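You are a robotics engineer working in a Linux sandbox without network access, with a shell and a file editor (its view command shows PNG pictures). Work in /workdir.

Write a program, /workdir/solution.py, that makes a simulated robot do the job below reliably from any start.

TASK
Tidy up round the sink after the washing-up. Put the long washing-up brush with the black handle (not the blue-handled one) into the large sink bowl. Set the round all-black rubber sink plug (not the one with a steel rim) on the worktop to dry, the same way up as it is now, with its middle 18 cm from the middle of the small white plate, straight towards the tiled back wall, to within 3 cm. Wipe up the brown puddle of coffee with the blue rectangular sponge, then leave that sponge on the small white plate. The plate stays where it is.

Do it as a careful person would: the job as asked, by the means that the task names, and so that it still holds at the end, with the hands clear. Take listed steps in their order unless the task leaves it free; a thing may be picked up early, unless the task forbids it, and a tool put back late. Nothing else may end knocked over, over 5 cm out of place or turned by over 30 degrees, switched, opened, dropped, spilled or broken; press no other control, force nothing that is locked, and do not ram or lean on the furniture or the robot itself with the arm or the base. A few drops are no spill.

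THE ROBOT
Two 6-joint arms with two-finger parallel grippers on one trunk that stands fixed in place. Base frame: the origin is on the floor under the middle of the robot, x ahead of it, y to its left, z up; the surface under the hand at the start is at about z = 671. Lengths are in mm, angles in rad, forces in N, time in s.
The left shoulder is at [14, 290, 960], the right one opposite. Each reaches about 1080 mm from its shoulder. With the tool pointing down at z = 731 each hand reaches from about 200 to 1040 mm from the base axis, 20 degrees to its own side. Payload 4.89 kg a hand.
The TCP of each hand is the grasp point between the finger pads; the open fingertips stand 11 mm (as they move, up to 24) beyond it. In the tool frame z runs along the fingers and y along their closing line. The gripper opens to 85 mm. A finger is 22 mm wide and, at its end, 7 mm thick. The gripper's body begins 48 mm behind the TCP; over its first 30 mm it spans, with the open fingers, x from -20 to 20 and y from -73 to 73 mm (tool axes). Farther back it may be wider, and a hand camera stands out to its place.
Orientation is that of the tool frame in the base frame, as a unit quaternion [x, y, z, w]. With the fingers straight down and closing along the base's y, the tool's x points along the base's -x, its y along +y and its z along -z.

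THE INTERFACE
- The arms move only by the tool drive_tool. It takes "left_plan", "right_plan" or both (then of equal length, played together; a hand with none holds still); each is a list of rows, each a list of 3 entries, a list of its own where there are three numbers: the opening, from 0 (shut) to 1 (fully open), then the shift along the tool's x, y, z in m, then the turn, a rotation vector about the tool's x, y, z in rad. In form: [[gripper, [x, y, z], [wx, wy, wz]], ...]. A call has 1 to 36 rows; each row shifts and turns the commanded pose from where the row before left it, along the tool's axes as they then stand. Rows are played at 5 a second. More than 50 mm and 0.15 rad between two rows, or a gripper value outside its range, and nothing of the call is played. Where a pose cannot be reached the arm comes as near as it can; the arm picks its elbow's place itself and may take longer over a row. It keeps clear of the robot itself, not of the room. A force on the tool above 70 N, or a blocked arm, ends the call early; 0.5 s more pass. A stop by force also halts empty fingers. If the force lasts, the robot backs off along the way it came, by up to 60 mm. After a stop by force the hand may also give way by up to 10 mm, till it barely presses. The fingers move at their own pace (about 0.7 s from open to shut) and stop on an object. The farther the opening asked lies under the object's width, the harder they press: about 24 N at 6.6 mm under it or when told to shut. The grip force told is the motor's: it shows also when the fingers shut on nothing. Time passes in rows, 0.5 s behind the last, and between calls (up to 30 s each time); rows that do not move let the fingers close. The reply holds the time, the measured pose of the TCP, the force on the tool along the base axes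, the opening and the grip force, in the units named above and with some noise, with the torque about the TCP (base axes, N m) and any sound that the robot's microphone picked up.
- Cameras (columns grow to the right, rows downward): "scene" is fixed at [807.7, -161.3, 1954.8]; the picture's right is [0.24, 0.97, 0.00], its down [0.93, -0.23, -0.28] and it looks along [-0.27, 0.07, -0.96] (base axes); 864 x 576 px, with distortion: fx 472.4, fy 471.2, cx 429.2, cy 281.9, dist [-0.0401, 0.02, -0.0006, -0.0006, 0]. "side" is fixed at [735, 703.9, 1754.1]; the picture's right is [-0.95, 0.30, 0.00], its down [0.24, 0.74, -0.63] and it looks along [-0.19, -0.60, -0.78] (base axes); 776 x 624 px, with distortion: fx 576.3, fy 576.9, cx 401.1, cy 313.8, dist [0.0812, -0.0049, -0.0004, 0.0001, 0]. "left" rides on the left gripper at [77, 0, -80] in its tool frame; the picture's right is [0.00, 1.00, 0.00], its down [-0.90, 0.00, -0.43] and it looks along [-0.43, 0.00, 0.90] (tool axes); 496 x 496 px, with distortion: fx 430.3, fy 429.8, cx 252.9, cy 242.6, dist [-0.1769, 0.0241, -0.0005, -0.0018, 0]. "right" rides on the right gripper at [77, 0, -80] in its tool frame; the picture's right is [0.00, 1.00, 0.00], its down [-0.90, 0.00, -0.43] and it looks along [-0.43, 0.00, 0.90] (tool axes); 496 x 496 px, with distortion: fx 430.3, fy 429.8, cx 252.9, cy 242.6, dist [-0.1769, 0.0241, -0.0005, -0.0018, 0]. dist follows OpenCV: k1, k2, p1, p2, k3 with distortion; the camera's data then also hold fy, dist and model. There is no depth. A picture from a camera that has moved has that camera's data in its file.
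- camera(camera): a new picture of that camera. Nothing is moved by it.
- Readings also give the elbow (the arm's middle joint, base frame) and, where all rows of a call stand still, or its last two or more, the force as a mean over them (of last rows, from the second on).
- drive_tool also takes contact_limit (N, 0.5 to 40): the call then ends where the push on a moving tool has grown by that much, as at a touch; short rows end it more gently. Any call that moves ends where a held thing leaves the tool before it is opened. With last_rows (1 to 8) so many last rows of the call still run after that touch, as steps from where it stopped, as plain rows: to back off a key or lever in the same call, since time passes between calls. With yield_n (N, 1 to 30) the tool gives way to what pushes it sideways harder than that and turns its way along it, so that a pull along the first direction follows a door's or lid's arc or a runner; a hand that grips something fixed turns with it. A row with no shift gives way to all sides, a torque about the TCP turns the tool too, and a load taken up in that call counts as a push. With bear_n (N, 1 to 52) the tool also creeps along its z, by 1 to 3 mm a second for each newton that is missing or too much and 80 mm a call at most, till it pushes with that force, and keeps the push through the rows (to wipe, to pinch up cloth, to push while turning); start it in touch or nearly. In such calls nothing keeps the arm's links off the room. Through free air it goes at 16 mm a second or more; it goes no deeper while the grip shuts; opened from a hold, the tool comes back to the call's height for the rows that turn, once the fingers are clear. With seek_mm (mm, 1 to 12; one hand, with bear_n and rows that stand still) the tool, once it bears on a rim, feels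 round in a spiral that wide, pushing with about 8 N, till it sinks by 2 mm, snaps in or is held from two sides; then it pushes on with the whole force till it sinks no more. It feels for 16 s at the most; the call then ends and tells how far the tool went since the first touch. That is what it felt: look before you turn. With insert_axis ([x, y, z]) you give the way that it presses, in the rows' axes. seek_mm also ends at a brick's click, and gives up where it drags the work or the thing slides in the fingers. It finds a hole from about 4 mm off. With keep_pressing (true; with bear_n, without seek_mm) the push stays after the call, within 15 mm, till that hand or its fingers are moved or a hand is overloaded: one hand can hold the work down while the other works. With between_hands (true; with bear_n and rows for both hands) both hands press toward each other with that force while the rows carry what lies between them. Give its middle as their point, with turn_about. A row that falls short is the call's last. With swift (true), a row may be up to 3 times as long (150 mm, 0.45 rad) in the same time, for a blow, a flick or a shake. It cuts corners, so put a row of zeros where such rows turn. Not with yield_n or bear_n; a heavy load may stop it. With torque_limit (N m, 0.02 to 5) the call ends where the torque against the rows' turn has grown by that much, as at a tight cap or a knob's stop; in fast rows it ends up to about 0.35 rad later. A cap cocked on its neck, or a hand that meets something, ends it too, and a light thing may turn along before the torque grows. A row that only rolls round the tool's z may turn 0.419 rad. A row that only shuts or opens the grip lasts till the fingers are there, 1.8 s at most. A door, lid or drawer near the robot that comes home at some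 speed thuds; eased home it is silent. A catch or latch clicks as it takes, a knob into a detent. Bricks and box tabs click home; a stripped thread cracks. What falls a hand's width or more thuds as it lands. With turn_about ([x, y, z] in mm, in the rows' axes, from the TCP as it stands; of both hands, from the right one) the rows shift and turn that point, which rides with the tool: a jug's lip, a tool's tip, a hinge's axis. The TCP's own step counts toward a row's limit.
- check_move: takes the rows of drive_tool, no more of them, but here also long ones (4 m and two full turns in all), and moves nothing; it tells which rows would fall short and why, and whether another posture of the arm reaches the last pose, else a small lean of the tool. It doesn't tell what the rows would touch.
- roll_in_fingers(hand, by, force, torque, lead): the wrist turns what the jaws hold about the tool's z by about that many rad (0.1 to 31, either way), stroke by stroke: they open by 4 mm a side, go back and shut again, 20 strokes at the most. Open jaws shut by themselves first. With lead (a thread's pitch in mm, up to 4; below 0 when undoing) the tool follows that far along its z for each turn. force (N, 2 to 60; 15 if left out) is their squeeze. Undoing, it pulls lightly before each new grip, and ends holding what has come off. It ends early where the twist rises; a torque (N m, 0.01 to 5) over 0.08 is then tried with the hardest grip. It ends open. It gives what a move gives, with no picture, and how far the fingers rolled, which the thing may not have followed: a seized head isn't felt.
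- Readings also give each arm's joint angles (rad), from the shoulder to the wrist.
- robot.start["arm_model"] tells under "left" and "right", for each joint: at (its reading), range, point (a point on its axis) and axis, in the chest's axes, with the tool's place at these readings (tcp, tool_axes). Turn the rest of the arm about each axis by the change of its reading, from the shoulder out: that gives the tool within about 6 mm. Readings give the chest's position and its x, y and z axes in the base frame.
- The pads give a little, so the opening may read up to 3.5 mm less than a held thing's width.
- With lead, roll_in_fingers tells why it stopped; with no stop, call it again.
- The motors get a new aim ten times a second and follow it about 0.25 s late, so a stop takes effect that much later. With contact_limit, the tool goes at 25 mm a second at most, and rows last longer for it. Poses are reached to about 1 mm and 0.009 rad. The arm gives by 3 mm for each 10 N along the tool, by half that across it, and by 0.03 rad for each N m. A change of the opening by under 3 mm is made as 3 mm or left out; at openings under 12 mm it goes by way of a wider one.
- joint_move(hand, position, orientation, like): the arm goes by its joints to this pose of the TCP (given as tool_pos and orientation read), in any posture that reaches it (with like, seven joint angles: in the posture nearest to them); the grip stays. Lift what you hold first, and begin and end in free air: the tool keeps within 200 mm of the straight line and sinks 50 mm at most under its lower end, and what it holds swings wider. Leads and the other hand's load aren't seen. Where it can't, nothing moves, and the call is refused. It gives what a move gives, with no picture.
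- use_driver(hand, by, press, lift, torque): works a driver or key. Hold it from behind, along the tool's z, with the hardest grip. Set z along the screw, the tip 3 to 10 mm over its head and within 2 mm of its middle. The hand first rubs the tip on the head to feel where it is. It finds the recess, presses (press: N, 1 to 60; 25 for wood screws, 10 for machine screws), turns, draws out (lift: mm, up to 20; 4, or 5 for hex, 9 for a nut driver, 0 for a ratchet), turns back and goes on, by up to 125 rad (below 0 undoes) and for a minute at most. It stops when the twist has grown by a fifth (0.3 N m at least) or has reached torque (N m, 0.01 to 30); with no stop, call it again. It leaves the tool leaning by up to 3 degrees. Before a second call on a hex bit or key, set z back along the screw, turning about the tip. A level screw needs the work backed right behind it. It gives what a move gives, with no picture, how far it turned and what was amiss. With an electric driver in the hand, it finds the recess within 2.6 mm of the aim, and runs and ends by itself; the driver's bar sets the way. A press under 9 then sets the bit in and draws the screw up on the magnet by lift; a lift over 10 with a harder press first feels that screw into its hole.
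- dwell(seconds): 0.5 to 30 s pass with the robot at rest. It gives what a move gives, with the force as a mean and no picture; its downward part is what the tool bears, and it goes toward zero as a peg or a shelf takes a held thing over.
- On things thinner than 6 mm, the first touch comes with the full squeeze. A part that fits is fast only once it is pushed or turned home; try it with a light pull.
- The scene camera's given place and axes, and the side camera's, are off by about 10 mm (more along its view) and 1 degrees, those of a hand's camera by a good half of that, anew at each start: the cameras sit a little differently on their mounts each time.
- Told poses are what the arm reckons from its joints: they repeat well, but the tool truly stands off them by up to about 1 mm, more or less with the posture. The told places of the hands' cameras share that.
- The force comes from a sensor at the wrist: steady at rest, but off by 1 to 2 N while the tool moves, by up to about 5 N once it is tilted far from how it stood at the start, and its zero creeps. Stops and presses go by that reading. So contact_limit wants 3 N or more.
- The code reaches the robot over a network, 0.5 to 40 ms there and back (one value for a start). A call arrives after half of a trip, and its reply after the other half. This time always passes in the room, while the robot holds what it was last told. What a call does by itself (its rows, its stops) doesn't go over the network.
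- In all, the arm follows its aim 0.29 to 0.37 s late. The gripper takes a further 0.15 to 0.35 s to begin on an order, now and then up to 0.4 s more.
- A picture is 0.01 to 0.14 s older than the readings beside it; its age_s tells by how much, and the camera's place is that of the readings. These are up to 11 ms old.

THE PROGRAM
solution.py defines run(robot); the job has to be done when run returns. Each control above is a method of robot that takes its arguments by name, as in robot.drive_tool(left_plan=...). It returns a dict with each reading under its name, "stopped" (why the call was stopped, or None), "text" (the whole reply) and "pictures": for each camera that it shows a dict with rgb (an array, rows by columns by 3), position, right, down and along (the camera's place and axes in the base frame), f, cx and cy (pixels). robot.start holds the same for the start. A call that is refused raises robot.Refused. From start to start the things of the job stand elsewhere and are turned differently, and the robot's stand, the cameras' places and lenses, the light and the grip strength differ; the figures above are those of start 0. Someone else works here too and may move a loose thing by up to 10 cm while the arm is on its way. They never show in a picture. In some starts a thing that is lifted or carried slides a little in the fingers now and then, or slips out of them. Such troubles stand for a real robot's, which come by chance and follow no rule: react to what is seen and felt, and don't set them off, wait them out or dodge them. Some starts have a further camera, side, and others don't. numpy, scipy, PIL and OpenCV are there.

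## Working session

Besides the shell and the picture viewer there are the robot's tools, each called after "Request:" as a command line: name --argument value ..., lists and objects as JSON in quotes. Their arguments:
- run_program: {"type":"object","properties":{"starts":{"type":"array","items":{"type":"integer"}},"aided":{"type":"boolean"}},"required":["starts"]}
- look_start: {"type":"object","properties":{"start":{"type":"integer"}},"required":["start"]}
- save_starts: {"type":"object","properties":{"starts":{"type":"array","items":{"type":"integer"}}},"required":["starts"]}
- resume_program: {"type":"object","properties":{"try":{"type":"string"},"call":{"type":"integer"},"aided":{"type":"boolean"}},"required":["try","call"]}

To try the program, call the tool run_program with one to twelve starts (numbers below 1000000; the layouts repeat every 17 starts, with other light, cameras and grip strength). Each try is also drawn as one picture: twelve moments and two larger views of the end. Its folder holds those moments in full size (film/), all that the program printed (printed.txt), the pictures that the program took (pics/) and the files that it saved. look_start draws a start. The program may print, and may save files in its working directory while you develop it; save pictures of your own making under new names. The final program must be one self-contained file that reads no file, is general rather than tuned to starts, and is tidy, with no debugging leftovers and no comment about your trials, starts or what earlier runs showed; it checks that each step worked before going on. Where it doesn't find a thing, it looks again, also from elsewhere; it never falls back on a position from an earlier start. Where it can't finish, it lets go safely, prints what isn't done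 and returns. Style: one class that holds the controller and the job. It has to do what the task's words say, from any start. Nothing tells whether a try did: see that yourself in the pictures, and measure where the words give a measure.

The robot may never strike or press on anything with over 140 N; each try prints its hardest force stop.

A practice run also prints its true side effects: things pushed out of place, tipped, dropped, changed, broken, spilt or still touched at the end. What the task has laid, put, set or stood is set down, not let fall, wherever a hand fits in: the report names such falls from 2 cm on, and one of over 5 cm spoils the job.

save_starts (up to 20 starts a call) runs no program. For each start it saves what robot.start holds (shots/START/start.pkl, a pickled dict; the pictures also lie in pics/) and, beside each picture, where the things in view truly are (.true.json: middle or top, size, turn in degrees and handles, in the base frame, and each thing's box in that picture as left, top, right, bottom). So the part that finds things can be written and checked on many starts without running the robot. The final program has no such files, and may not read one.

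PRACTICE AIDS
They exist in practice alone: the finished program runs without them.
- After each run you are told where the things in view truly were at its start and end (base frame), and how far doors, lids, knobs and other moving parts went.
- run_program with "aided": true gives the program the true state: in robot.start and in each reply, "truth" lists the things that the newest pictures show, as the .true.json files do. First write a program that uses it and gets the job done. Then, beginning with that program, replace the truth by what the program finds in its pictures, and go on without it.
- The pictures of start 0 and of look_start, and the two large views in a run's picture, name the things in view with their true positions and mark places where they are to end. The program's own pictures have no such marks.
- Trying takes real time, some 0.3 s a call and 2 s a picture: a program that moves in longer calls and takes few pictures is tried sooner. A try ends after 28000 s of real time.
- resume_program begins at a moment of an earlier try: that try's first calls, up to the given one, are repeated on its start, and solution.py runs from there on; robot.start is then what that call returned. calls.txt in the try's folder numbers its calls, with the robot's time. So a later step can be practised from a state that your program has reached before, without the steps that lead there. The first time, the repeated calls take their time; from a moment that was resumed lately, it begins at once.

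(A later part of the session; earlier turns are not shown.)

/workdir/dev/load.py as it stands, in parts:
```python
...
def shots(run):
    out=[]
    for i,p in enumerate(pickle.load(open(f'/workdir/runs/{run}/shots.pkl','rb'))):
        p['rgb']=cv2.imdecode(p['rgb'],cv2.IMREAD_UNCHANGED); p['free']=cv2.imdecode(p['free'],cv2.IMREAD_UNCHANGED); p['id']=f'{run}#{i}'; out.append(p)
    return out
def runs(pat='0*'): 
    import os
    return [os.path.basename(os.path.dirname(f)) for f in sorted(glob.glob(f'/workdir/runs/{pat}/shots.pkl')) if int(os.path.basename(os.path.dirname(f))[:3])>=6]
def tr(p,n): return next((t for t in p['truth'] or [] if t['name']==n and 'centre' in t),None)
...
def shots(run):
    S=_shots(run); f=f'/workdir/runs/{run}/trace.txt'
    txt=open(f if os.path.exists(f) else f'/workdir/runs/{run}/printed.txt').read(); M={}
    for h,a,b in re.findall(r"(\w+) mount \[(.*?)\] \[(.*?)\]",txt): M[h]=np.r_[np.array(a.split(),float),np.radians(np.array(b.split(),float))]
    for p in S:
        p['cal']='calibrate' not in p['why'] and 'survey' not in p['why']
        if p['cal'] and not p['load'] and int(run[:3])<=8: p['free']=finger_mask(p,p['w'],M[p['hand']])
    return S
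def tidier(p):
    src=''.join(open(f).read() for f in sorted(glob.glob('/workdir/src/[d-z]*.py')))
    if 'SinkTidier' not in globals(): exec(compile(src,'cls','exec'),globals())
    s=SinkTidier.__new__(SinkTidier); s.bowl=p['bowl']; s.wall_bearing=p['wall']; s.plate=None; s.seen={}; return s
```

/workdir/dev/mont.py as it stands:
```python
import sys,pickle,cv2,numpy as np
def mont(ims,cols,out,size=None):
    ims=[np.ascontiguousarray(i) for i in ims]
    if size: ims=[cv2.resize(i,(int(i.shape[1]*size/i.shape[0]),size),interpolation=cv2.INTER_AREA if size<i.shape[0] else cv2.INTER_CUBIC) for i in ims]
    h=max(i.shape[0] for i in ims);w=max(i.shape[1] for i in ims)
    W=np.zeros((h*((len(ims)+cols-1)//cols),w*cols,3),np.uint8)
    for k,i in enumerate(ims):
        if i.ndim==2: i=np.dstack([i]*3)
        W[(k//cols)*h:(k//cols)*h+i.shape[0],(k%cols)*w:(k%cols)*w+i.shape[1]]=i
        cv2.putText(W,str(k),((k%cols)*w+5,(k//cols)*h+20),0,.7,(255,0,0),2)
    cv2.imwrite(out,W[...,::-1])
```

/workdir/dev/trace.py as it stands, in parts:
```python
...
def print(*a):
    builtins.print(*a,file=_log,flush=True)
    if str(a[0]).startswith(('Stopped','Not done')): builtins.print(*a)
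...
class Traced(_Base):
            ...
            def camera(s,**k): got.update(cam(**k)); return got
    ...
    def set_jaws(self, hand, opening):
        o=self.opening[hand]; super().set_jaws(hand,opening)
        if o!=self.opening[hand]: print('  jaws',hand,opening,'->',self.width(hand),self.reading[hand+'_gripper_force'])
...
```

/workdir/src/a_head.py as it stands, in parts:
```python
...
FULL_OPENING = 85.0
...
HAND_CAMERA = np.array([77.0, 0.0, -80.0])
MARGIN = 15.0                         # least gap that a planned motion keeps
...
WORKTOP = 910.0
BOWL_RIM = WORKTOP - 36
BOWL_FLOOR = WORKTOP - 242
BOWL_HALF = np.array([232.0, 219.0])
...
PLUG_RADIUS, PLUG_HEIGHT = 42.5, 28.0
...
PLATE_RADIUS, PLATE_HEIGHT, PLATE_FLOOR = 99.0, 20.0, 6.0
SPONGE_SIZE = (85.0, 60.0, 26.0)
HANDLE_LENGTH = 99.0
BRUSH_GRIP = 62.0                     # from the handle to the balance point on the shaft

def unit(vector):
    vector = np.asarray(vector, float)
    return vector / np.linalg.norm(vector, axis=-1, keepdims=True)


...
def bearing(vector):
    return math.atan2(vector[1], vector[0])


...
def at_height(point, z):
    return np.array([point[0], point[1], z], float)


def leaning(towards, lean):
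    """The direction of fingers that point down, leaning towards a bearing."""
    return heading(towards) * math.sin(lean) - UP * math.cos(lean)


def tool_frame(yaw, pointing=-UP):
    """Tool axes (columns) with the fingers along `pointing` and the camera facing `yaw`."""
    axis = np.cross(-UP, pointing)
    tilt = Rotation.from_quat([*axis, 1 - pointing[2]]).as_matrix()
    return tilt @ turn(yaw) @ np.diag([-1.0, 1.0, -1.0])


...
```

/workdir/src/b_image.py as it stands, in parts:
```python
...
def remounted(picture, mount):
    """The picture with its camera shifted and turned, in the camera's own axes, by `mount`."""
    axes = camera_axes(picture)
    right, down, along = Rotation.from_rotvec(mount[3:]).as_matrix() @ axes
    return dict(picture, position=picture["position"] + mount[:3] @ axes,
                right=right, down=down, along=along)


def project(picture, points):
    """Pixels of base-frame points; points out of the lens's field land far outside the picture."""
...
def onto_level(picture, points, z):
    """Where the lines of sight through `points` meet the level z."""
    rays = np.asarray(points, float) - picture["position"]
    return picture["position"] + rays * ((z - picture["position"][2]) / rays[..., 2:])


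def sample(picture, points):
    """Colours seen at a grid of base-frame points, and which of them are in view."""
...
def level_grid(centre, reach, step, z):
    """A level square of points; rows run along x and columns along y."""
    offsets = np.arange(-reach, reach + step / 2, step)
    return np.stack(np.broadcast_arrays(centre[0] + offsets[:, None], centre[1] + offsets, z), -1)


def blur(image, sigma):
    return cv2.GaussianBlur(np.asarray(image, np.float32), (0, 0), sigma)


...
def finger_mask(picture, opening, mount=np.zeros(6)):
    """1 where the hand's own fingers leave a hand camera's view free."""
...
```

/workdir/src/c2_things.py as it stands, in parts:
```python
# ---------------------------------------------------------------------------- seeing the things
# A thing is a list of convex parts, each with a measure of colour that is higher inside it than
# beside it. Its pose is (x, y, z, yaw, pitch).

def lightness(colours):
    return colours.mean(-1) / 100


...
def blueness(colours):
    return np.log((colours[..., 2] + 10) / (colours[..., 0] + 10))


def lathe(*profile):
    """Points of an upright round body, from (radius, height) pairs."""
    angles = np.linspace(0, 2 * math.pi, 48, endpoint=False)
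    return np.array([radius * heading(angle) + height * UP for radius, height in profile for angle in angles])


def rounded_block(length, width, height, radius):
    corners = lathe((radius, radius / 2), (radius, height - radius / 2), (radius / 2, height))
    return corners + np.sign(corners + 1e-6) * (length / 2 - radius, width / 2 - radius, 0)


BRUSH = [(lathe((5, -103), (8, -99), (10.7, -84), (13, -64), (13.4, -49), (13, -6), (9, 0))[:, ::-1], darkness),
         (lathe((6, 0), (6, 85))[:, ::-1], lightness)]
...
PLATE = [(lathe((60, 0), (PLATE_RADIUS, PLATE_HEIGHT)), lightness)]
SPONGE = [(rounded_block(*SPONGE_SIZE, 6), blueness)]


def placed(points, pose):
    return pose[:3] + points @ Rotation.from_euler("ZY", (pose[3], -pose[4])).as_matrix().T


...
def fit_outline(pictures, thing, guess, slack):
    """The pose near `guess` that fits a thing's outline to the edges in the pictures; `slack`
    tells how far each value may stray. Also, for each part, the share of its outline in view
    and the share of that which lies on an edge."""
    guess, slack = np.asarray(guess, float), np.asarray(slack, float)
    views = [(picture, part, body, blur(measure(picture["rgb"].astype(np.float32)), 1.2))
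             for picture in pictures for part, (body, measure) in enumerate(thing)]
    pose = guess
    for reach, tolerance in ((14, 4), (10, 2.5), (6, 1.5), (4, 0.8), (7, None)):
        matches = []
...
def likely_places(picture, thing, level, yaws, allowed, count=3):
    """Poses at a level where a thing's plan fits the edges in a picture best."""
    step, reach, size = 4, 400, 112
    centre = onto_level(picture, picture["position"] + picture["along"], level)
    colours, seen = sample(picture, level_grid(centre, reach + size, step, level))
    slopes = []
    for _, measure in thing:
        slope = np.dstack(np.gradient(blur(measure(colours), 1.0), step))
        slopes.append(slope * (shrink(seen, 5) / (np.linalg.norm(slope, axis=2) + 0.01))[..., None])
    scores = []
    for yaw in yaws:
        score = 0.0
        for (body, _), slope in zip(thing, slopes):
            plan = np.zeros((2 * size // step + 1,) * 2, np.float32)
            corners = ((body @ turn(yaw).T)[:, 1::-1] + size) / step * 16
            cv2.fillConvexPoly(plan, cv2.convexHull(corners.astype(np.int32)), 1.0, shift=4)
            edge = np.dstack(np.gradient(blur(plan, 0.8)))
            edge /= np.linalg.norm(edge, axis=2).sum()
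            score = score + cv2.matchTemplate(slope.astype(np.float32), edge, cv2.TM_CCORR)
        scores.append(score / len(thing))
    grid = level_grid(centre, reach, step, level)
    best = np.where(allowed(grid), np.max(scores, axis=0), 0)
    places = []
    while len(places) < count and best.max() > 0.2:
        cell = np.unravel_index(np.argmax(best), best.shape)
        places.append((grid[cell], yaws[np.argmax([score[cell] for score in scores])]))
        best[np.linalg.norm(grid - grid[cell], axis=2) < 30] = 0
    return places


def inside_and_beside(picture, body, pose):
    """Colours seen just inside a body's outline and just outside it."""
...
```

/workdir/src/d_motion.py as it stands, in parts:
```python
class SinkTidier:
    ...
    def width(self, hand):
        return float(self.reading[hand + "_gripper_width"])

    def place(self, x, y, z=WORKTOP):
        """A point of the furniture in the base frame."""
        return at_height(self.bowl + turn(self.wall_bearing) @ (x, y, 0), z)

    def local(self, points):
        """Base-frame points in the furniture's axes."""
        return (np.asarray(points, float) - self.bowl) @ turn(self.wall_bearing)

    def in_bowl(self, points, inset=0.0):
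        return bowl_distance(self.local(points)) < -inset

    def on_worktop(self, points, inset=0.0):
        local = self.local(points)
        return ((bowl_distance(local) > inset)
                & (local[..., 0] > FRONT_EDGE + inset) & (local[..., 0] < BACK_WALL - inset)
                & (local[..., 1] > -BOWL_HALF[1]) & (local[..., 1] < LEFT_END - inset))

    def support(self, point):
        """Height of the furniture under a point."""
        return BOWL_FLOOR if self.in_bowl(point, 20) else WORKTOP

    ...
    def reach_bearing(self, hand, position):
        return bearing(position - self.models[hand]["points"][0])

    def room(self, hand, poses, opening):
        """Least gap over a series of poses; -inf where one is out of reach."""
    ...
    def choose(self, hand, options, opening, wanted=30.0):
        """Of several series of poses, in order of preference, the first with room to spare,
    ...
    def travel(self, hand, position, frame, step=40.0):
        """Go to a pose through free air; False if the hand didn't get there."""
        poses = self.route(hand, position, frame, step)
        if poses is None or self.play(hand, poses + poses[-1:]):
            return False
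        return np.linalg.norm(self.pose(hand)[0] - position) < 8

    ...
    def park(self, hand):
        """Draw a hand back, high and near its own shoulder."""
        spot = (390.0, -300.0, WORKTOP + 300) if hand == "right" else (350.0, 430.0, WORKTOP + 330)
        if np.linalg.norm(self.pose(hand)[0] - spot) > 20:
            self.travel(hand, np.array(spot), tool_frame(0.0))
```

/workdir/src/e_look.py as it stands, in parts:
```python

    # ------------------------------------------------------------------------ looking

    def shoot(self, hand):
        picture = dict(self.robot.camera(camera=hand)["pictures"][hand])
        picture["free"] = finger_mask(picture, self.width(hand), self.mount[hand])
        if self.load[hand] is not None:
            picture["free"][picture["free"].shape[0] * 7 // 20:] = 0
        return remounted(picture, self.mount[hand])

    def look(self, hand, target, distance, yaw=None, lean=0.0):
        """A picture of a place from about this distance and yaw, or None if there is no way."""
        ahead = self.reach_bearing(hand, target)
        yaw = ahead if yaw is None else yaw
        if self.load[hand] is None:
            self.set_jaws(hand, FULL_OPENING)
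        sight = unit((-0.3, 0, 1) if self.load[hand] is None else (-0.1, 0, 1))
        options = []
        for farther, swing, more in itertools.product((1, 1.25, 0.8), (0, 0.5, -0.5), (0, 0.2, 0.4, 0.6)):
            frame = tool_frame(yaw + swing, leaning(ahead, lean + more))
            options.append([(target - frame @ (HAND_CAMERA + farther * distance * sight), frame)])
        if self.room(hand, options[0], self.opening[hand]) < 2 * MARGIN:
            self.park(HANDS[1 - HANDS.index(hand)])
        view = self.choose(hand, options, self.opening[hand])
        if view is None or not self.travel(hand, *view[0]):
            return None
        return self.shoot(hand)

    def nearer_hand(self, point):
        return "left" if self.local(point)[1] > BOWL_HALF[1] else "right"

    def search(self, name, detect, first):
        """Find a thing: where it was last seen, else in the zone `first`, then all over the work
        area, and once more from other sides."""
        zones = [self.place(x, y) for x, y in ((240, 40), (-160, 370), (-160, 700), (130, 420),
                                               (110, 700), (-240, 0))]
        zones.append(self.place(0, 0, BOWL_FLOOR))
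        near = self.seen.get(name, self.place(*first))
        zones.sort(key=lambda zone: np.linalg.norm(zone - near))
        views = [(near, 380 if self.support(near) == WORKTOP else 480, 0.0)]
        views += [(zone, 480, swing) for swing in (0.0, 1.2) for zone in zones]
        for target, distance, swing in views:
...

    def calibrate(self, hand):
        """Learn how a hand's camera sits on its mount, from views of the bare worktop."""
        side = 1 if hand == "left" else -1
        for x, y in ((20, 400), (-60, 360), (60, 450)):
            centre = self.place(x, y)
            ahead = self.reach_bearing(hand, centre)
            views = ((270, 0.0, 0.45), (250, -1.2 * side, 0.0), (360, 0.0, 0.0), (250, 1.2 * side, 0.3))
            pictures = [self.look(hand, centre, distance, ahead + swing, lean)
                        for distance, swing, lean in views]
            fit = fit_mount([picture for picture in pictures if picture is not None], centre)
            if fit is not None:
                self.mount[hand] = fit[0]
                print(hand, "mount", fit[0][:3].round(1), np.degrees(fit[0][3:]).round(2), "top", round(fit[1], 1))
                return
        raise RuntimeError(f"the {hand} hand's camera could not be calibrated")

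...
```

View /workdir/dev/m0.png

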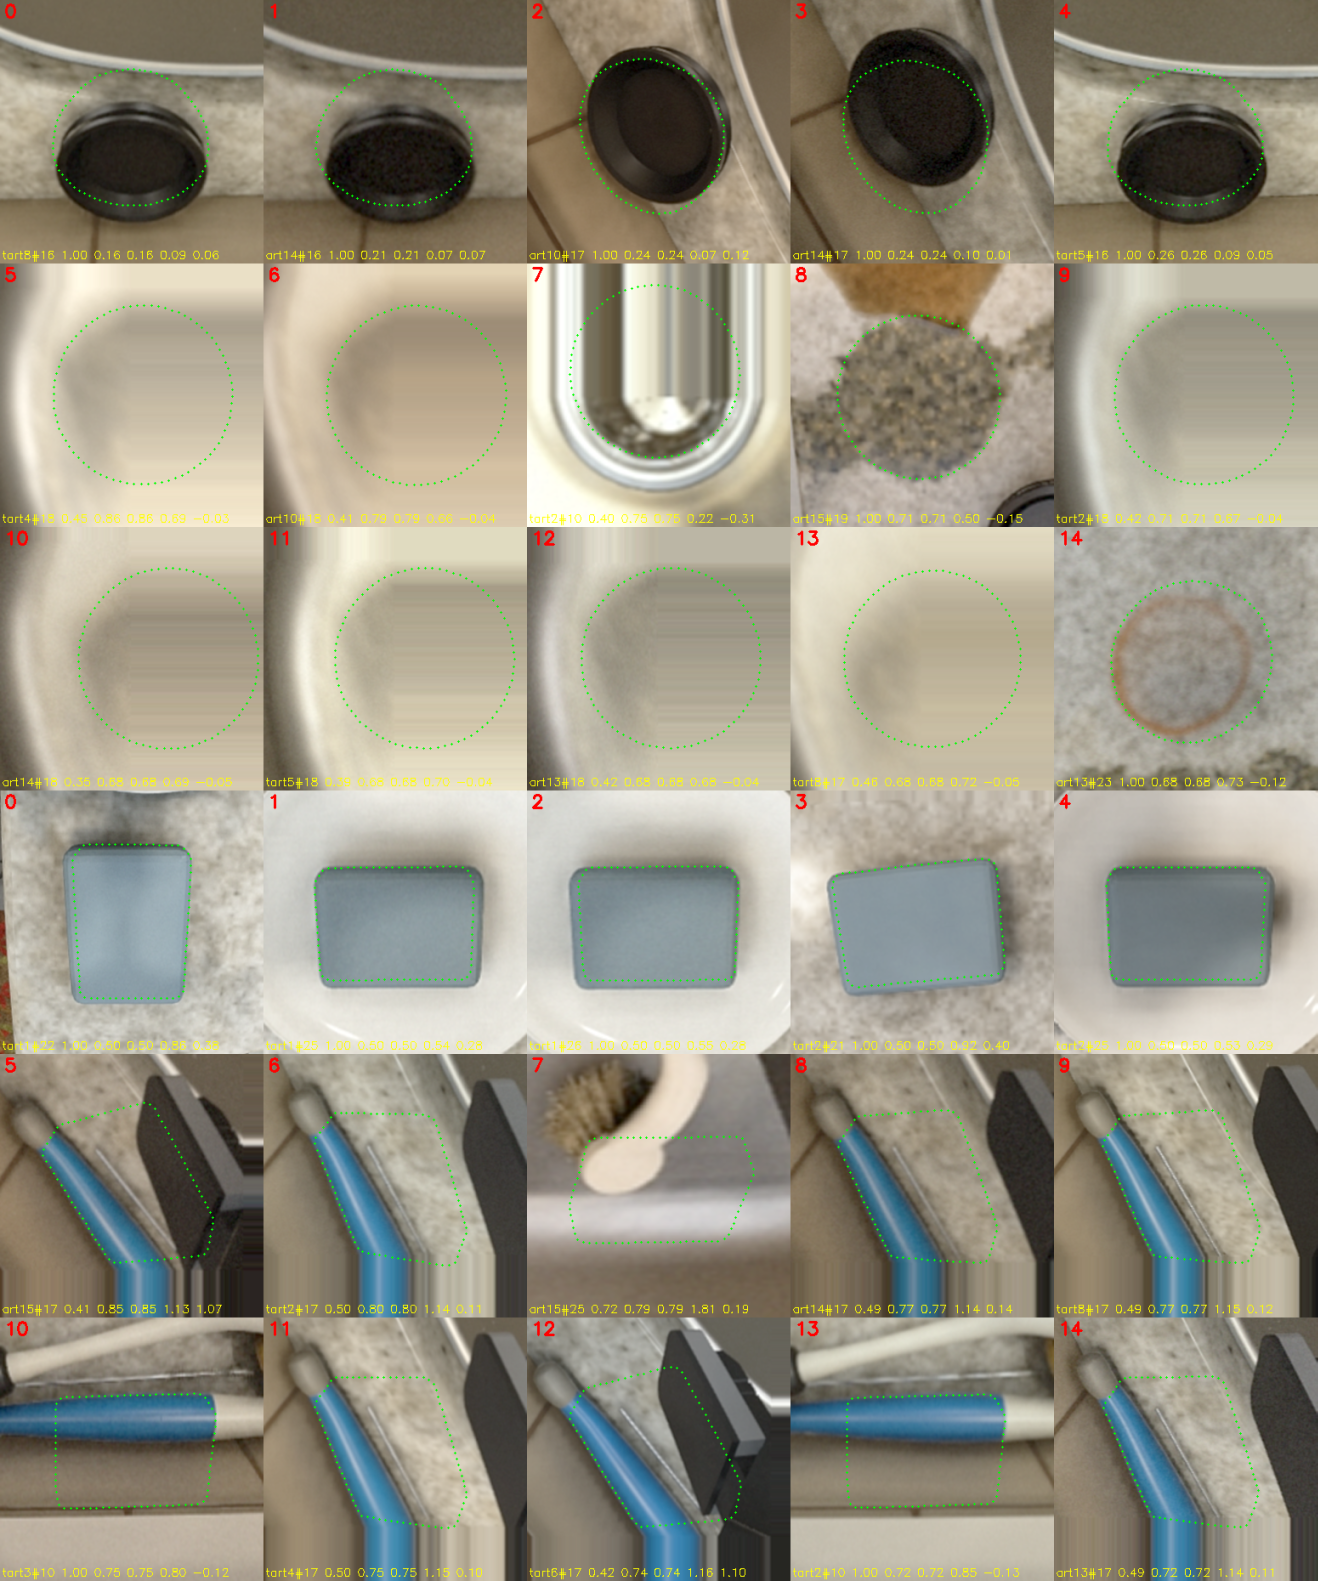

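View /workdir/dev/m_brush.png

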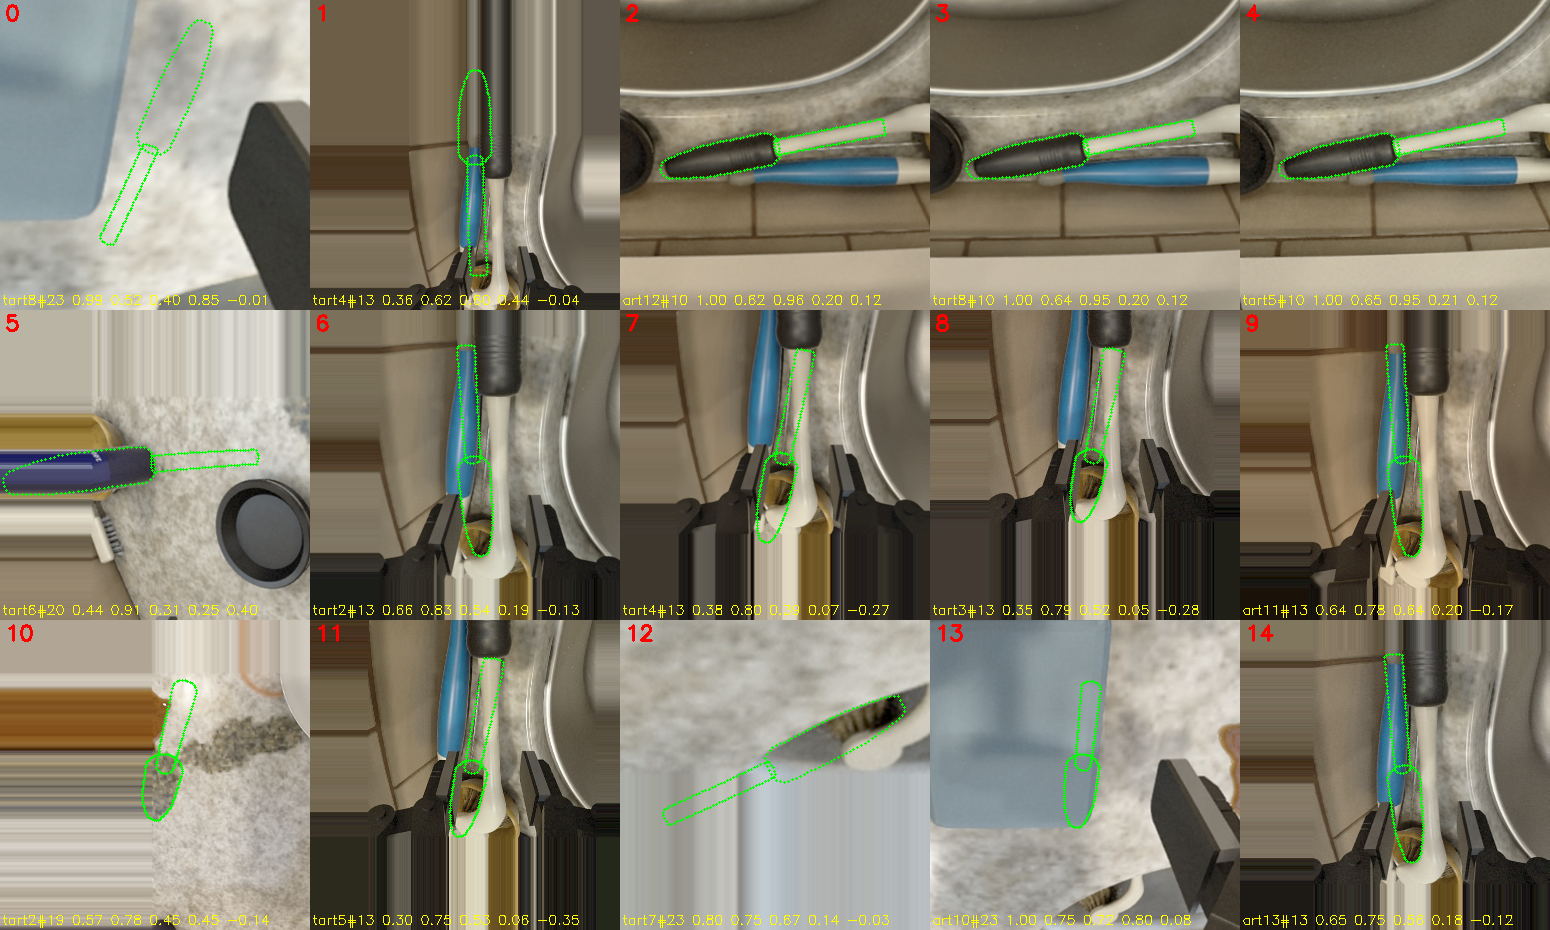

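```bash
cd /workdir && cat > /tmp/t2.py <<'E'
exec(open('/workdir/dev/load.py').read())
A=[p for r in runs() for p in shots(r) if p['cal'] and not p['load']]
D=[]
for p in A:
    t=tr(p,'blue sponge')
    if t and abs(t['centre'][2]-923)<2:
        c=at_height(t['centre'],910); u=project(p,c); k=np.array(t['corners'])
        if (u>80).all() and (u<400).all(): D.append((p,c,bearing(max(k[1]-k[0],k[2]-k[1],key=np.linalg.norm))))
print(len(D))
for size in ((88,63,26,5),(90,65,26,5),(90,65,26,7),(91,66,26,5),(90,65,28,5)):
    T=[(rounded_block(*size),blueness)]; R=[]
    for p,c,y in D:
        pose,v,a=fit_outline([p],T,[c[0]+4,c[1]-4,910,y+.1,0],[30,30,.01,.5,1e-4]); R.append([*(pose[:2]-c[:2]),np.degrees(pose[3]-y),a[0]])
    R=np.array(R); print(size,R.mean(0).round(2),R.std(0).round(2),R[:,3].min())
# brush
rows=pickle.load(open('/tmp/rows_brush.pkl','rb'))
print([ (r[2][4:],r[3].round().tolist()) for r in rows if r[0] and r[2].endswith('#10')])
for r in runs():
    S=shots(r); t=tr(S[10],'dish brush'); neck=np.array(t['centre'])+[9.4,-60.8,-.4]+4*unit([-.3,.937,.18]); yaw=bearing((-.3,.937))
    out=[]
    for d in ((0,0,0,0,-.18),(8,0,-8,0,-.18),(-8,5,8,.05,0),(6,-6,6,-.05,-.1),(-7,0,-10,0,-.1)):
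        pose,v,a=fit_outline(S[11:13],BRUSH,np.r_[neck,yaw,.18]+d,[30,30,20,.4,.3])
        out.append(f"{(pose[:3]-neck).round().astype(int)} {np.degrees(pose[3:]-(yaw,.18)).round(0)} {a.round(2)}")
    print(r,' | '.join(out))
E
python /tmp/t2.py
```

```text
35
(88, 63, 26, 5) [ 0.09  0.19 -0.07  1.  ] [0.56 0.56 0.15 0.01] 0.9125
(90, 65, 26, 5) [ 0.12 -0.71 -0.06  0.87] [0.52 0.67 0.18 0.13] 0.5375
(90, 65, 26, 7) [ 0.15 -0.4  -0.06  0.98] [0.53 0.59 0.2  0.05] 0.8125
(91, 66, 26, 5) [ 0.17 -1.32 -0.06  0.69] [0.69 0.63 0.25 0.11] 0.5
(90, 65, 28, 5) [ 0.09 -0.81 -0.12  0.72] [0.67 0.63 0.29 0.11] 0.5
[('start1#10', [5.0, 4.0, -9.0]), ('start2#10', [5.0, 3.0, -20.0]), ('start3#10', [-1.0, 4.0, 2.0]), ('start4#10', [3.0, 3.0, -8.0]), ('start5#10', [-8.0, 3.0, 11.0]), ('start6#10', [3.0, 4.0, -8.0]), ('start7#10', [-1.0, 3.0, -0.0]), ('start10#10', [2.0, 3.0, -6.0]), ('start11#10', [4.0, 5.0, -8.0]), ('start12#10', [-9.0, 3.0, 12.0]), ('start13#10', [-5.0, 5.0, 5.0]), ('start14#10', [6.0, 4.0, -10.0]), ('start15#10', [5.0, 4.0, -9.0]), ('start8#10', [-8.0, 4.0, 9.0]), ('start9#10', [-9.0, 3.0, 12.0])]
006_start1 [-1  1  1] [1. 0.] [0.9  0.91] | [-1  1  1] [ 1. -0.] [0.91 0.91] | [-1  1  1] [1. 0.] [0.88 0.9 ] | [-1  1  1] [ 1. -0.] [0.88 0.91] | [-1  1  1] [1. 0.] [0.86 0.91]
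007_start2 [-2  1  0] [1. 0.] [0.84 0.95] | [-2  1  0] [1. 0.] [0.85 0.95] | [-2  1  0] [2. 1.] [0.83 0.95] | [-2  1  0] [2. 1.] [0.84 0.95] | [-2  1  0] [1. 0.] [0.84 0.94]
007_start3 [-1  0  1] [1. 0.] [0.79 0.93] | [0 0 1] [ 1. -0.] [0.79 0.92] | [-1  0  1] [2. 1.] [0.74 0.95] | [-1  0  1] [1. 1.] [0.76 0.93] | [0 0 1] [ 1. -0.] [0.79 0.92]
007_start4 [-3 -2  3] [2. 1.] [0.81 0.94] | [-2 -2  3] [2. 1.] [0.81 0.94] | [-2 -2  2] [1. 0.] [0.82 0.91] | [-3 -2  3] [2. 1.] [0.8  0.94] | [-3 -2  3] [2. 1.] [0.8  0.95]
007_start5 [0 0 0] [ 1. -1.] [0.76 0.91] | [0 0 0] [ 1. -1.] [0.75 0.9 ] | [-1  0  1] [ 1. -1.] [0.81 0.89] | [0 0 0] [ 1. -1.] [0.79 0.89] | [-1  0  0] [ 1. -1.] [0.81 0.91]
007_start6 [ 0  2 -2] [ 0. -1.] [0.78 0.94] | [ 0  1 -2] [-0. -1.] [0.78 0.94] | [-1  1  0] [2. 2.] [0.77 0.94] | [-1  1 -1] [1. 1.] [0.79 0.94] | [ 0  1 -1] [ 1. -0.] [0.8  0.95]
007_start7 [-1 -1  2] [2. 1.] [0.73 0.92] | [-1 -1  2] [2. 1.] [0.73 0.94] | [-1 -1  2] [2. 1.] [0.71 0.94] | [-1 -1  2] [2. 1.] [0.73 0.92] | [-1 -1  2] [2. 1.] [0.72 0.93]
008_start10 [-3 -1  3] [1. 0.] [0.76 0.94] | [-3 -1  3] [ 0. -0.] [0.76 0.92] | [-3 -1  3] [ 1. -0.] [0.75 0.91] | [-3 -1  3] [ 1. -0.] [0.76 0.94] | [-3 -1  3] [ 1. -0.] [0.76 0.93]
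008_start11 [-1  1  1] [ 1. -1.] [0.88 0.88] | [-1  1  1] [ 1. -0.] [0.89 0.89] | [-1  1  1] [ 1. -0.] [0.89 0.9 ] | [-1  1  0] [ 1. -1.] [0.89 0.87] | [-1  1  0] [ 1. -1.] [0.89 0.87]
008_start12 [-3  0  3] [2. 1.] [0.85 0.94] | [-3  0  3] [1. 0.] [0.83 0.92] | [-3  0  3] [1. 0.] [0.82 0.94] | [-2  0  2] [1. 0.] [0.83 0.91] | [-3  0  3] [2. 1.] [0.83 0.94]
008_start13 [-2  1  1] [2. 0.] [0.88 0.92] | [-1  2 -1] [ 1. -1.] [0.92 0.92] | [-2  1  1] [2. 1.] [0.88 0.92] | [-2  1  1] [2. 1.] [0.89 0.92] | [-1  1  0] [ 1. -1.] [0.91 0.92]
008_start14 [1 1 0] [ 0. -1.] [0.73 0.89] | [1 1 0] [-0. -2.] [0.78 0.94] | [0 0 1] [1. 0.] [0.75 0.94] | [0 0 1] [1. 0.] [0.75 0.92] | [1 1 0] [ 0. -1.] [0.74 0.89]
008_start15 [1 1 0] [2. 1.] [0.79 0.92] | [0 1 0] [2. 1.] [0.81 0.92] | [0 0 0] [2. 1.] [0.8  0.93] | [1 1 0] [2. 0.] [0.81 0.91] | [0 1 0] [2. 1.] [0.79 0.92]
008_start8 [-2  1  1] [ 1. -1.] [0.79 0.92] | [-2  1  1] [ 0. -1.] [0.78 0.91] | [-3  0  3] [2. 2.] [0.77 0.91] | [-2  0  2] [2. 1.] [0.78 0.92] | [-2  1  1] [ 1. -1.] [0.78 0.92]
008_start9 [-1 -1 -1] [ 1. -1.] [0.73 0.88] | [-1 -1 -1] [ 0. -1.] [0.73 0.88] | [-1 -1  0] [1. 0.] [0.73 0.88] | [-1 -1 -1] [ 0. -1.] [0.74 0.89] | [-1 -1  0] [ 1. -0.] [0.74 0.89]
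```

```bash
cd /workdir && sed -i 's/SPONGE_SIZE = (85.0, 60.0, 26.0)/SPONGE_SIZE = (88.0, 63.0, 26.0)/; s/BRUSH_GRIP = 62.0 /BRUSH_GRIP = 58.0 /' src/a_head.py && sed -i 's/rounded_block(\*SPONGE_SIZE, 6)/rounded_block(*SPONGE_SIZE, 5)/' src/c2_things.py && cat > /tmp/t3.py <<'E'
exec(open('/workdir/dev/load.py').read())
ims=[]
for r in runs()[::2]:
    S=[p for p in shots(r) if p['cal'] or p['why'][1]=='calibrate']; s=tidier(S[-1]); sel=[]
    for p in S:
        u=project(p,s.place(-111,300))
        if (u>60).all() and (u<430).all() and p['free'][int(u[1]),int(u[0])]: sel.append(p)
    pick=[sel[0]]+[p for p in sel if 'wipe_up_coffee' in p['why'] and p['why'][0]=='look'][:1]+[p for p in sel if p['load']][:1]
    for p in pick:
        g=level_grid(s.place(-111,350),150,1.25,910); c,seen=sample(p,g); top=seen&s.on_worktop(g,3)
        c=blur(c,1.5); l=np.log(c+10); m=l[...,0]-l[...,2]; m2=l[...,0]-l[...,1]; m-=np.median(m[top]); m2-=np.median(m2[top])
        ims+= [np.clip(c,0,255).astype(np.uint8), (np.clip(np.dstack([m*400,m2*1000,0*m]),0,255)*top[...,None]).astype(np.uint8)]
    while len(ims)%6: ims.append(np.zeros((241,241,3),np.uint8))
mont(ims[:42],6,'/workdir/dev/m0.png')
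E
python /tmp/t3.py
```

```text
(no output)
```

View /workdir/dev/m0.png

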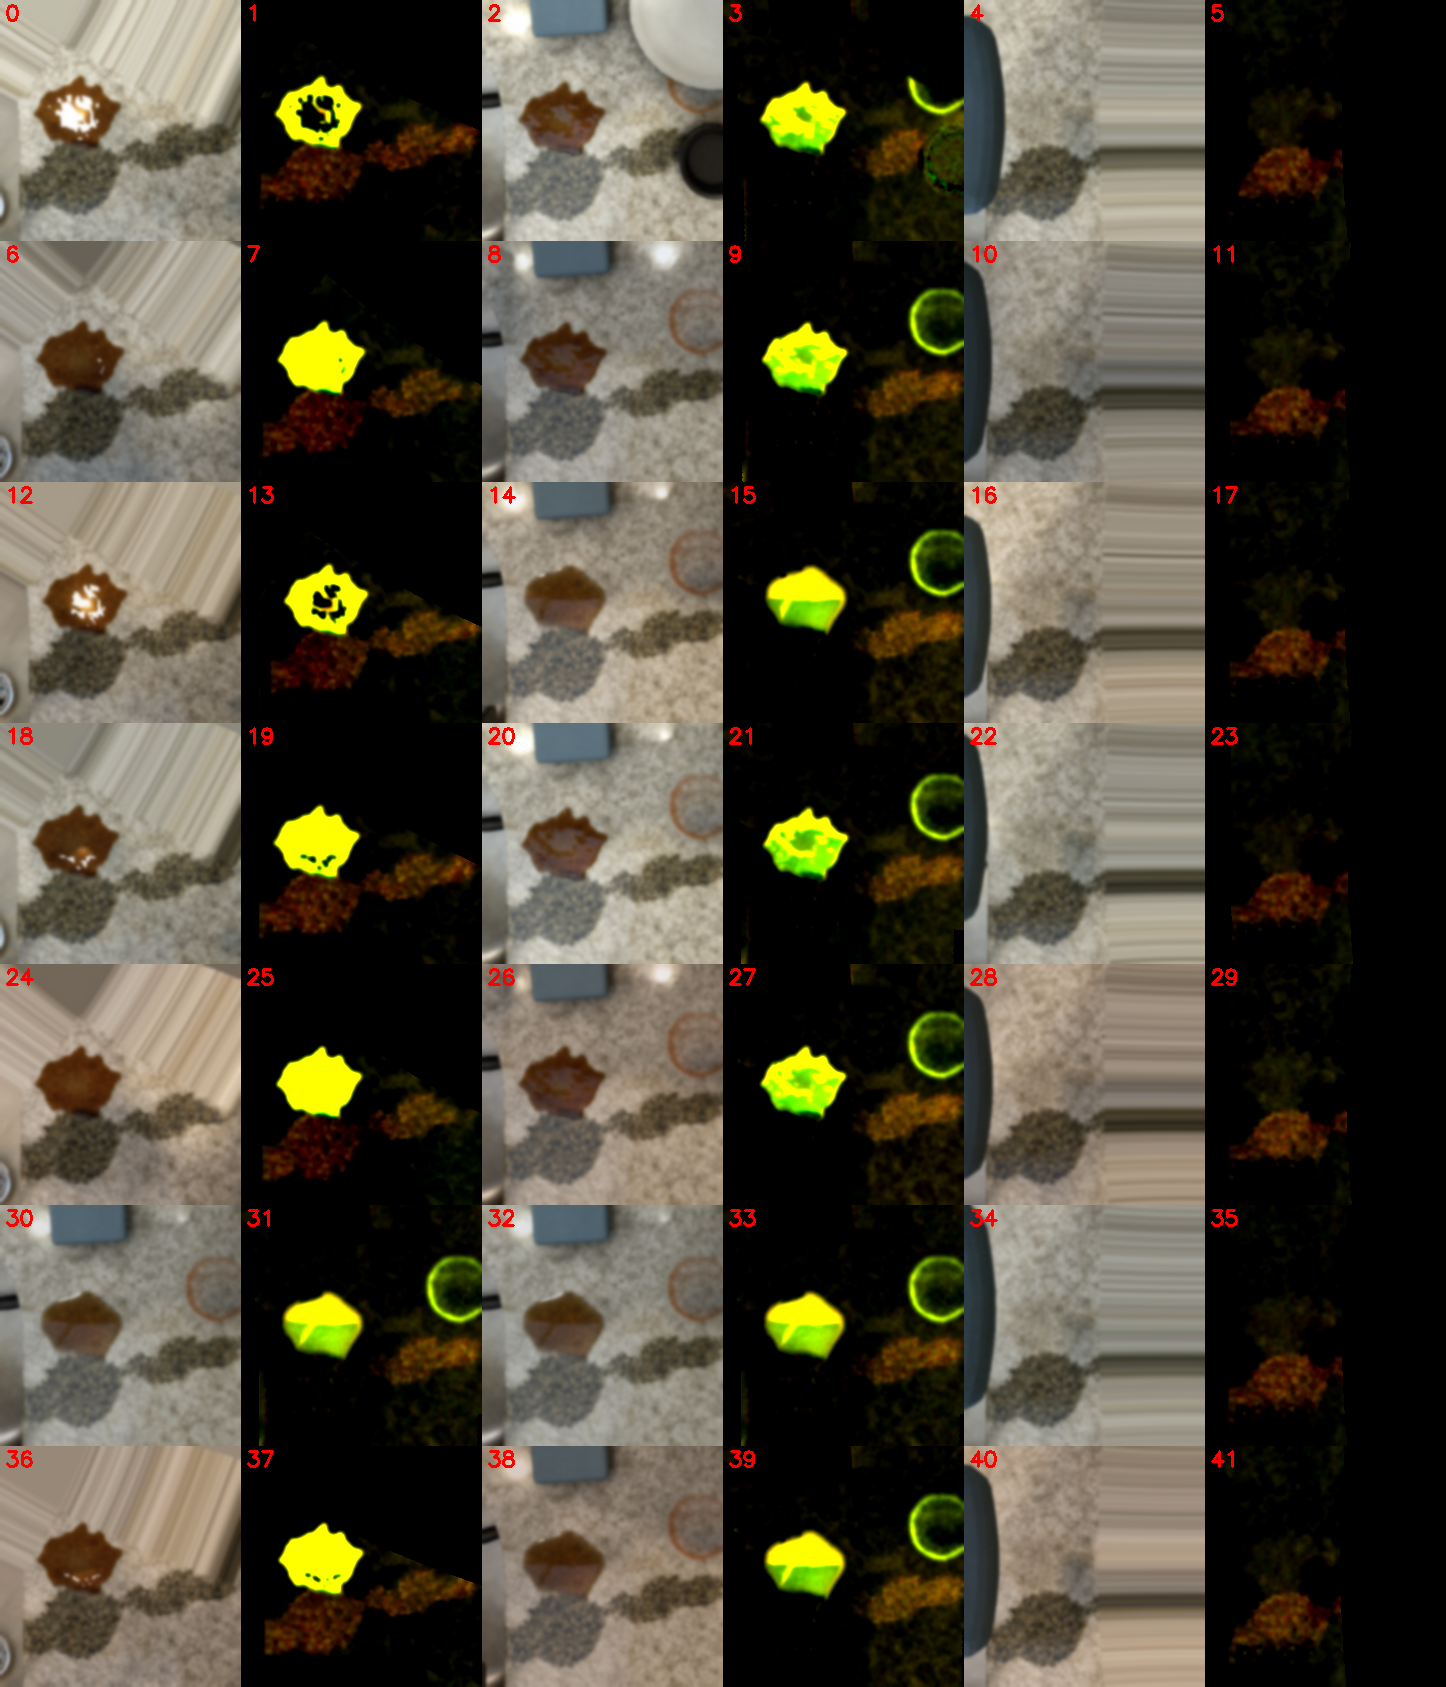

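```bash
cd /workdir && cp -r src /tmp/src_v1 && python - <<'E'
s=open('src/c2_things.py').read()
head=s[:s.index("BRUSH = [")]
head=head.replace('''# A thing is a list of convex parts, each with a measure of colour that is higher inside it than
# beside it. Its pose is (x, y, z, yaw, pitch).
''','''# A thing is made of convex parts, each with a measure of colour that is higher inside it than
# beside it. Its pose is (x, y, z, yaw, pitch): of the middle of its foot, or of the brush's neck.
''')
mid='''def shade(inside, beside):
    return np.percentile(lightness(inside), 25) / (np.median(lightness(beside)) + 0.01)


def tint(inside, beside):
    return np.percentile(blueness(inside), 25) - np.median(blueness(beside))


HANDLE = lathe((5, -103), (8, -99), (10.7, -84), (13, -64), (13.4, -49), (13, -6), (9, 0))[:, ::-1]
SHAFT = lathe((6, 0), (6, 85))[:, ::-1]
PLUG = lathe((36, 0), (PLUG_RADIUS, 18), (PLUG_RADIUS, PLUG_HEIGHT))
PLATE = lathe((60, 0), (PLATE_RADIUS, PLATE_HEIGHT))
SPONGE = rounded_block(*SPONGE_SIZE, 5)

# rest: height of the pose over the support; yaws: the turns to try; fit: least share of the
# outline on edges; colour: a test of the colours inside and beside the first part.
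THINGS = {
    "brush": {"parts": [(HANDLE, darkness), (SHAFT, lightness)], "rest": 22, "fit": 0.55,
              "yaws": np.arange(48) * math.pi / 24,
              "colour": lambda *bands: shade(*bands) < 0.35 and tint(*bands) < 0.25},
    "plug": {"parts": [(PLUG, darkness)], "rest": 0, "fit": 0.55, "yaws": [0.0],
             "colour": lambda *bands: shade(*bands) < 0.2},
    "plate": {"parts": [(PLATE, lightness)], "rest": 0, "fit": 0.65, "yaws": [0.0],
              "colour": lambda *bands: shade(*bands) > 1.0},
    "sponge": {"parts": [(SPONGE, blueness)], "rest": 0, "fit": 0.65, "yaws": np.arange(12) * math.pi / 12,
               "colour": lambda *bands: tint(*bands) > 0.15},
}


'''
tail=s[s.index("def placed("):]
tail=tail.replace("thing","parts").replace("fits a parts's","fits a thing's").replace("where a parts's","where a thing's")
tail+='''

def recognise(pictures, name, guess, least_in_view=0.6):
    """A thing's pose near `guess` and how well it fits there, or None if it isn't there."""
    thing = THINGS[name]
    height, pitch = (1e-3, 1e-4) if name != "brush" else (20, 0.3) if len(pictures) > 1 else (1.5, 0.08)
    yaw = 0.4 if len(thing["yaws"]) > 1 else 1e-4
    pose, in_view, on_edge = fit_outline(pictures, thing["parts"], guess, (30, 30, height, yaw, pitch))
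    if in_view[0] < least_in_view or on_edge[0] < thing["fit"]:
        return None
    bands = inside_and_beside(pictures[-1], thing["parts"][0][0], pose)
    if min(map(len, bands)) < 20 or not thing["colour"](*bands):
        return None
    return pose, float(in_view @ on_edge)


def brown_patches(picture, grid, allowed):
    """Where a grid on the worktop is redder than the stone, and where it is in view."""
    colours, seen = sample(picture, grid)
    colours = blur(colours, 1.0)
    seen &= allowed
    if not seen.any():
        return seen, seen
    redness = np.log((colours[..., 0] + 25) / (colours[..., 1] + 25))
    return seen & (redness - np.median(redness[seen]) > 0.11) & (colours[..., 0] > 40), seen
'''
open('src/c2_things.py','w').write(head+mid+tail)

s=open('src/e_look.py').read()
new_head='''
    # ------------------------------------------------------------------------ looking

    def shoot(self, hand):
        picture = dict(self.robot.camera(camera=hand)["pictures"][hand])
        picture["free"] = finger_mask(picture, self.width(hand), self.mount[hand])
        return remounted(picture, self.mount[hand])

    def look(self, hand, target, distance, yaw, lean=0.0):
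        """A picture of a place from about this distance and yaw, or None if there is no way."""
        ahead = self.reach_bearing(hand, target)
        self.set_jaws(hand, FULL_OPENING)
        sight = unit((-0.3, 0, 1))
        options = []
        for farther, swing, more in itertools.product((1, 1.25, 0.8), (0, 0.5, -0.5), (0, 0.2, 0.4, 0.6)):
            frame = tool_frame(yaw + swing, leaning(ahead, lean + more))
            options.append([(target - frame @ (HAND_CAMERA + farther * distance * sight), frame)])
        if self.room(hand, options[0], FULL_OPENING) < 2 * MARGIN:
            self.park(other_than(hand))
        view = self.choose(hand, options, FULL_OPENING)
        if view is None or not self.travel(hand, *view[0]):
            return None
        return self.shoot(hand)

    def nearer_hand(self, point):
        return "left" if self.local(point)[1] > BOWL_HALF[1] else "right"

    def detect(self, picture, name):
        """The pose of a thing that lies on the worktop or in the large bowl, or None."""
        thing, fits = THINGS[name], []
        for floor, allowed in ((WORKTOP, lambda grid: self.on_worktop(grid, -10)),
                               (BOWL_FLOOR, lambda grid: self.in_bowl(grid, 20))):
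            for point, yaw in likely_places(picture, thing["parts"], floor + 22, thing["yaws"], allowed):
                guess = (*at_height(point, self.support(point, floor) + thing["rest"]), yaw, 0.0)
                fits.append(recognise([picture], name, guess, 0.85 if name == "brush" else 0.6))
        return max(filter(None, fits), key=lambda fit: fit[1], default=(None,))[0]

    def detect_puddle(self, picture):
        """Points of the largest solid brown patch on the open worktop, if all of it is in view."""
        centre = onto_level(picture, picture["position"] + picture["along"], WORKTOP)
        grid = level_grid(centre, 360, 2.0, WORKTOP)
        brown, seen = brown_patches(picture, grid, self.open_worktop(grid))
        square = np.ones((7, 7), np.uint8)
        solid = cv2.morphologyEx(cv2.morphologyEx(brown.astype(np.uint8), cv2.MORPH_CLOSE, square[:3, :3]),
                                 cv2.MORPH_OPEN, square)
        count, labels, sizes, _ = cv2.connectedComponentsWithStats(solid)
        if count < 2 or sizes[1:, 4].max() < 250:
            return None
        patch = labels == 1 + np.argmax(sizes[1:, 4])
        around = cv2.dilate(patch.astype(np.uint8), square, iterations=2) > 0
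        return None if (around & ~seen & self.open_worktop(grid)).any() else grid[around & brown]

    def search(self, name, first, detect=None):
        """Find a thing: where it was last seen or else round `first`, then all over the work
        area, and once more from other sides."""
        zones = [self.place(x, y) for x, y in ((240, 40), (-160, 370), (-160, 700), (130, 420),
                                               (110, 700), (-240, 0))]
        zones.append(self.place(0, 0, BOWL_FLOOR))
        near = self.seen.get(name, self.place(*first))
        zones.sort(key=lambda zone: np.linalg.norm(zone - near))
        views = [(near, 400 if near[2] > BOWL_RIM else 480, 0.0)]
        views += [(zone, 480, swing) for swing in (0.0, 1.2, -1.2) for zone in zones]
        for target, distance, swing in views:
            hand = self.nearer_hand(target)
            if self.load[hand] is not None:
                hand = other_than(hand)
            picture = self.look(hand, target, distance, self.wall_bearing + swing)
            if picture is not None:
                found = detect(picture) if detect else self.detect(picture, name)
                if found is not None:
                    return found
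        raise RuntimeError(f"the {name} is nowhere to be seen")

    def find(self, name):
        pose = self.search(name, THINGS[name]["first"])
        self.seen[name] = pose[:3]
        return pose

    def is_at(self, hand, name, pose):
        """Whether a close look shows a thing still lying where it was measured."""
        fit = recognise([self.shoot(hand)], name, pose, 0.25)
        return fit is not None and np.linalg.norm(fit[0][:3] - pose[:3]) < 7

'''
s=new_head+s[s.index("    def calibrate("):]
open('src/e_look.py','w').write(s)
E
echo
```

```text
(no output)
```

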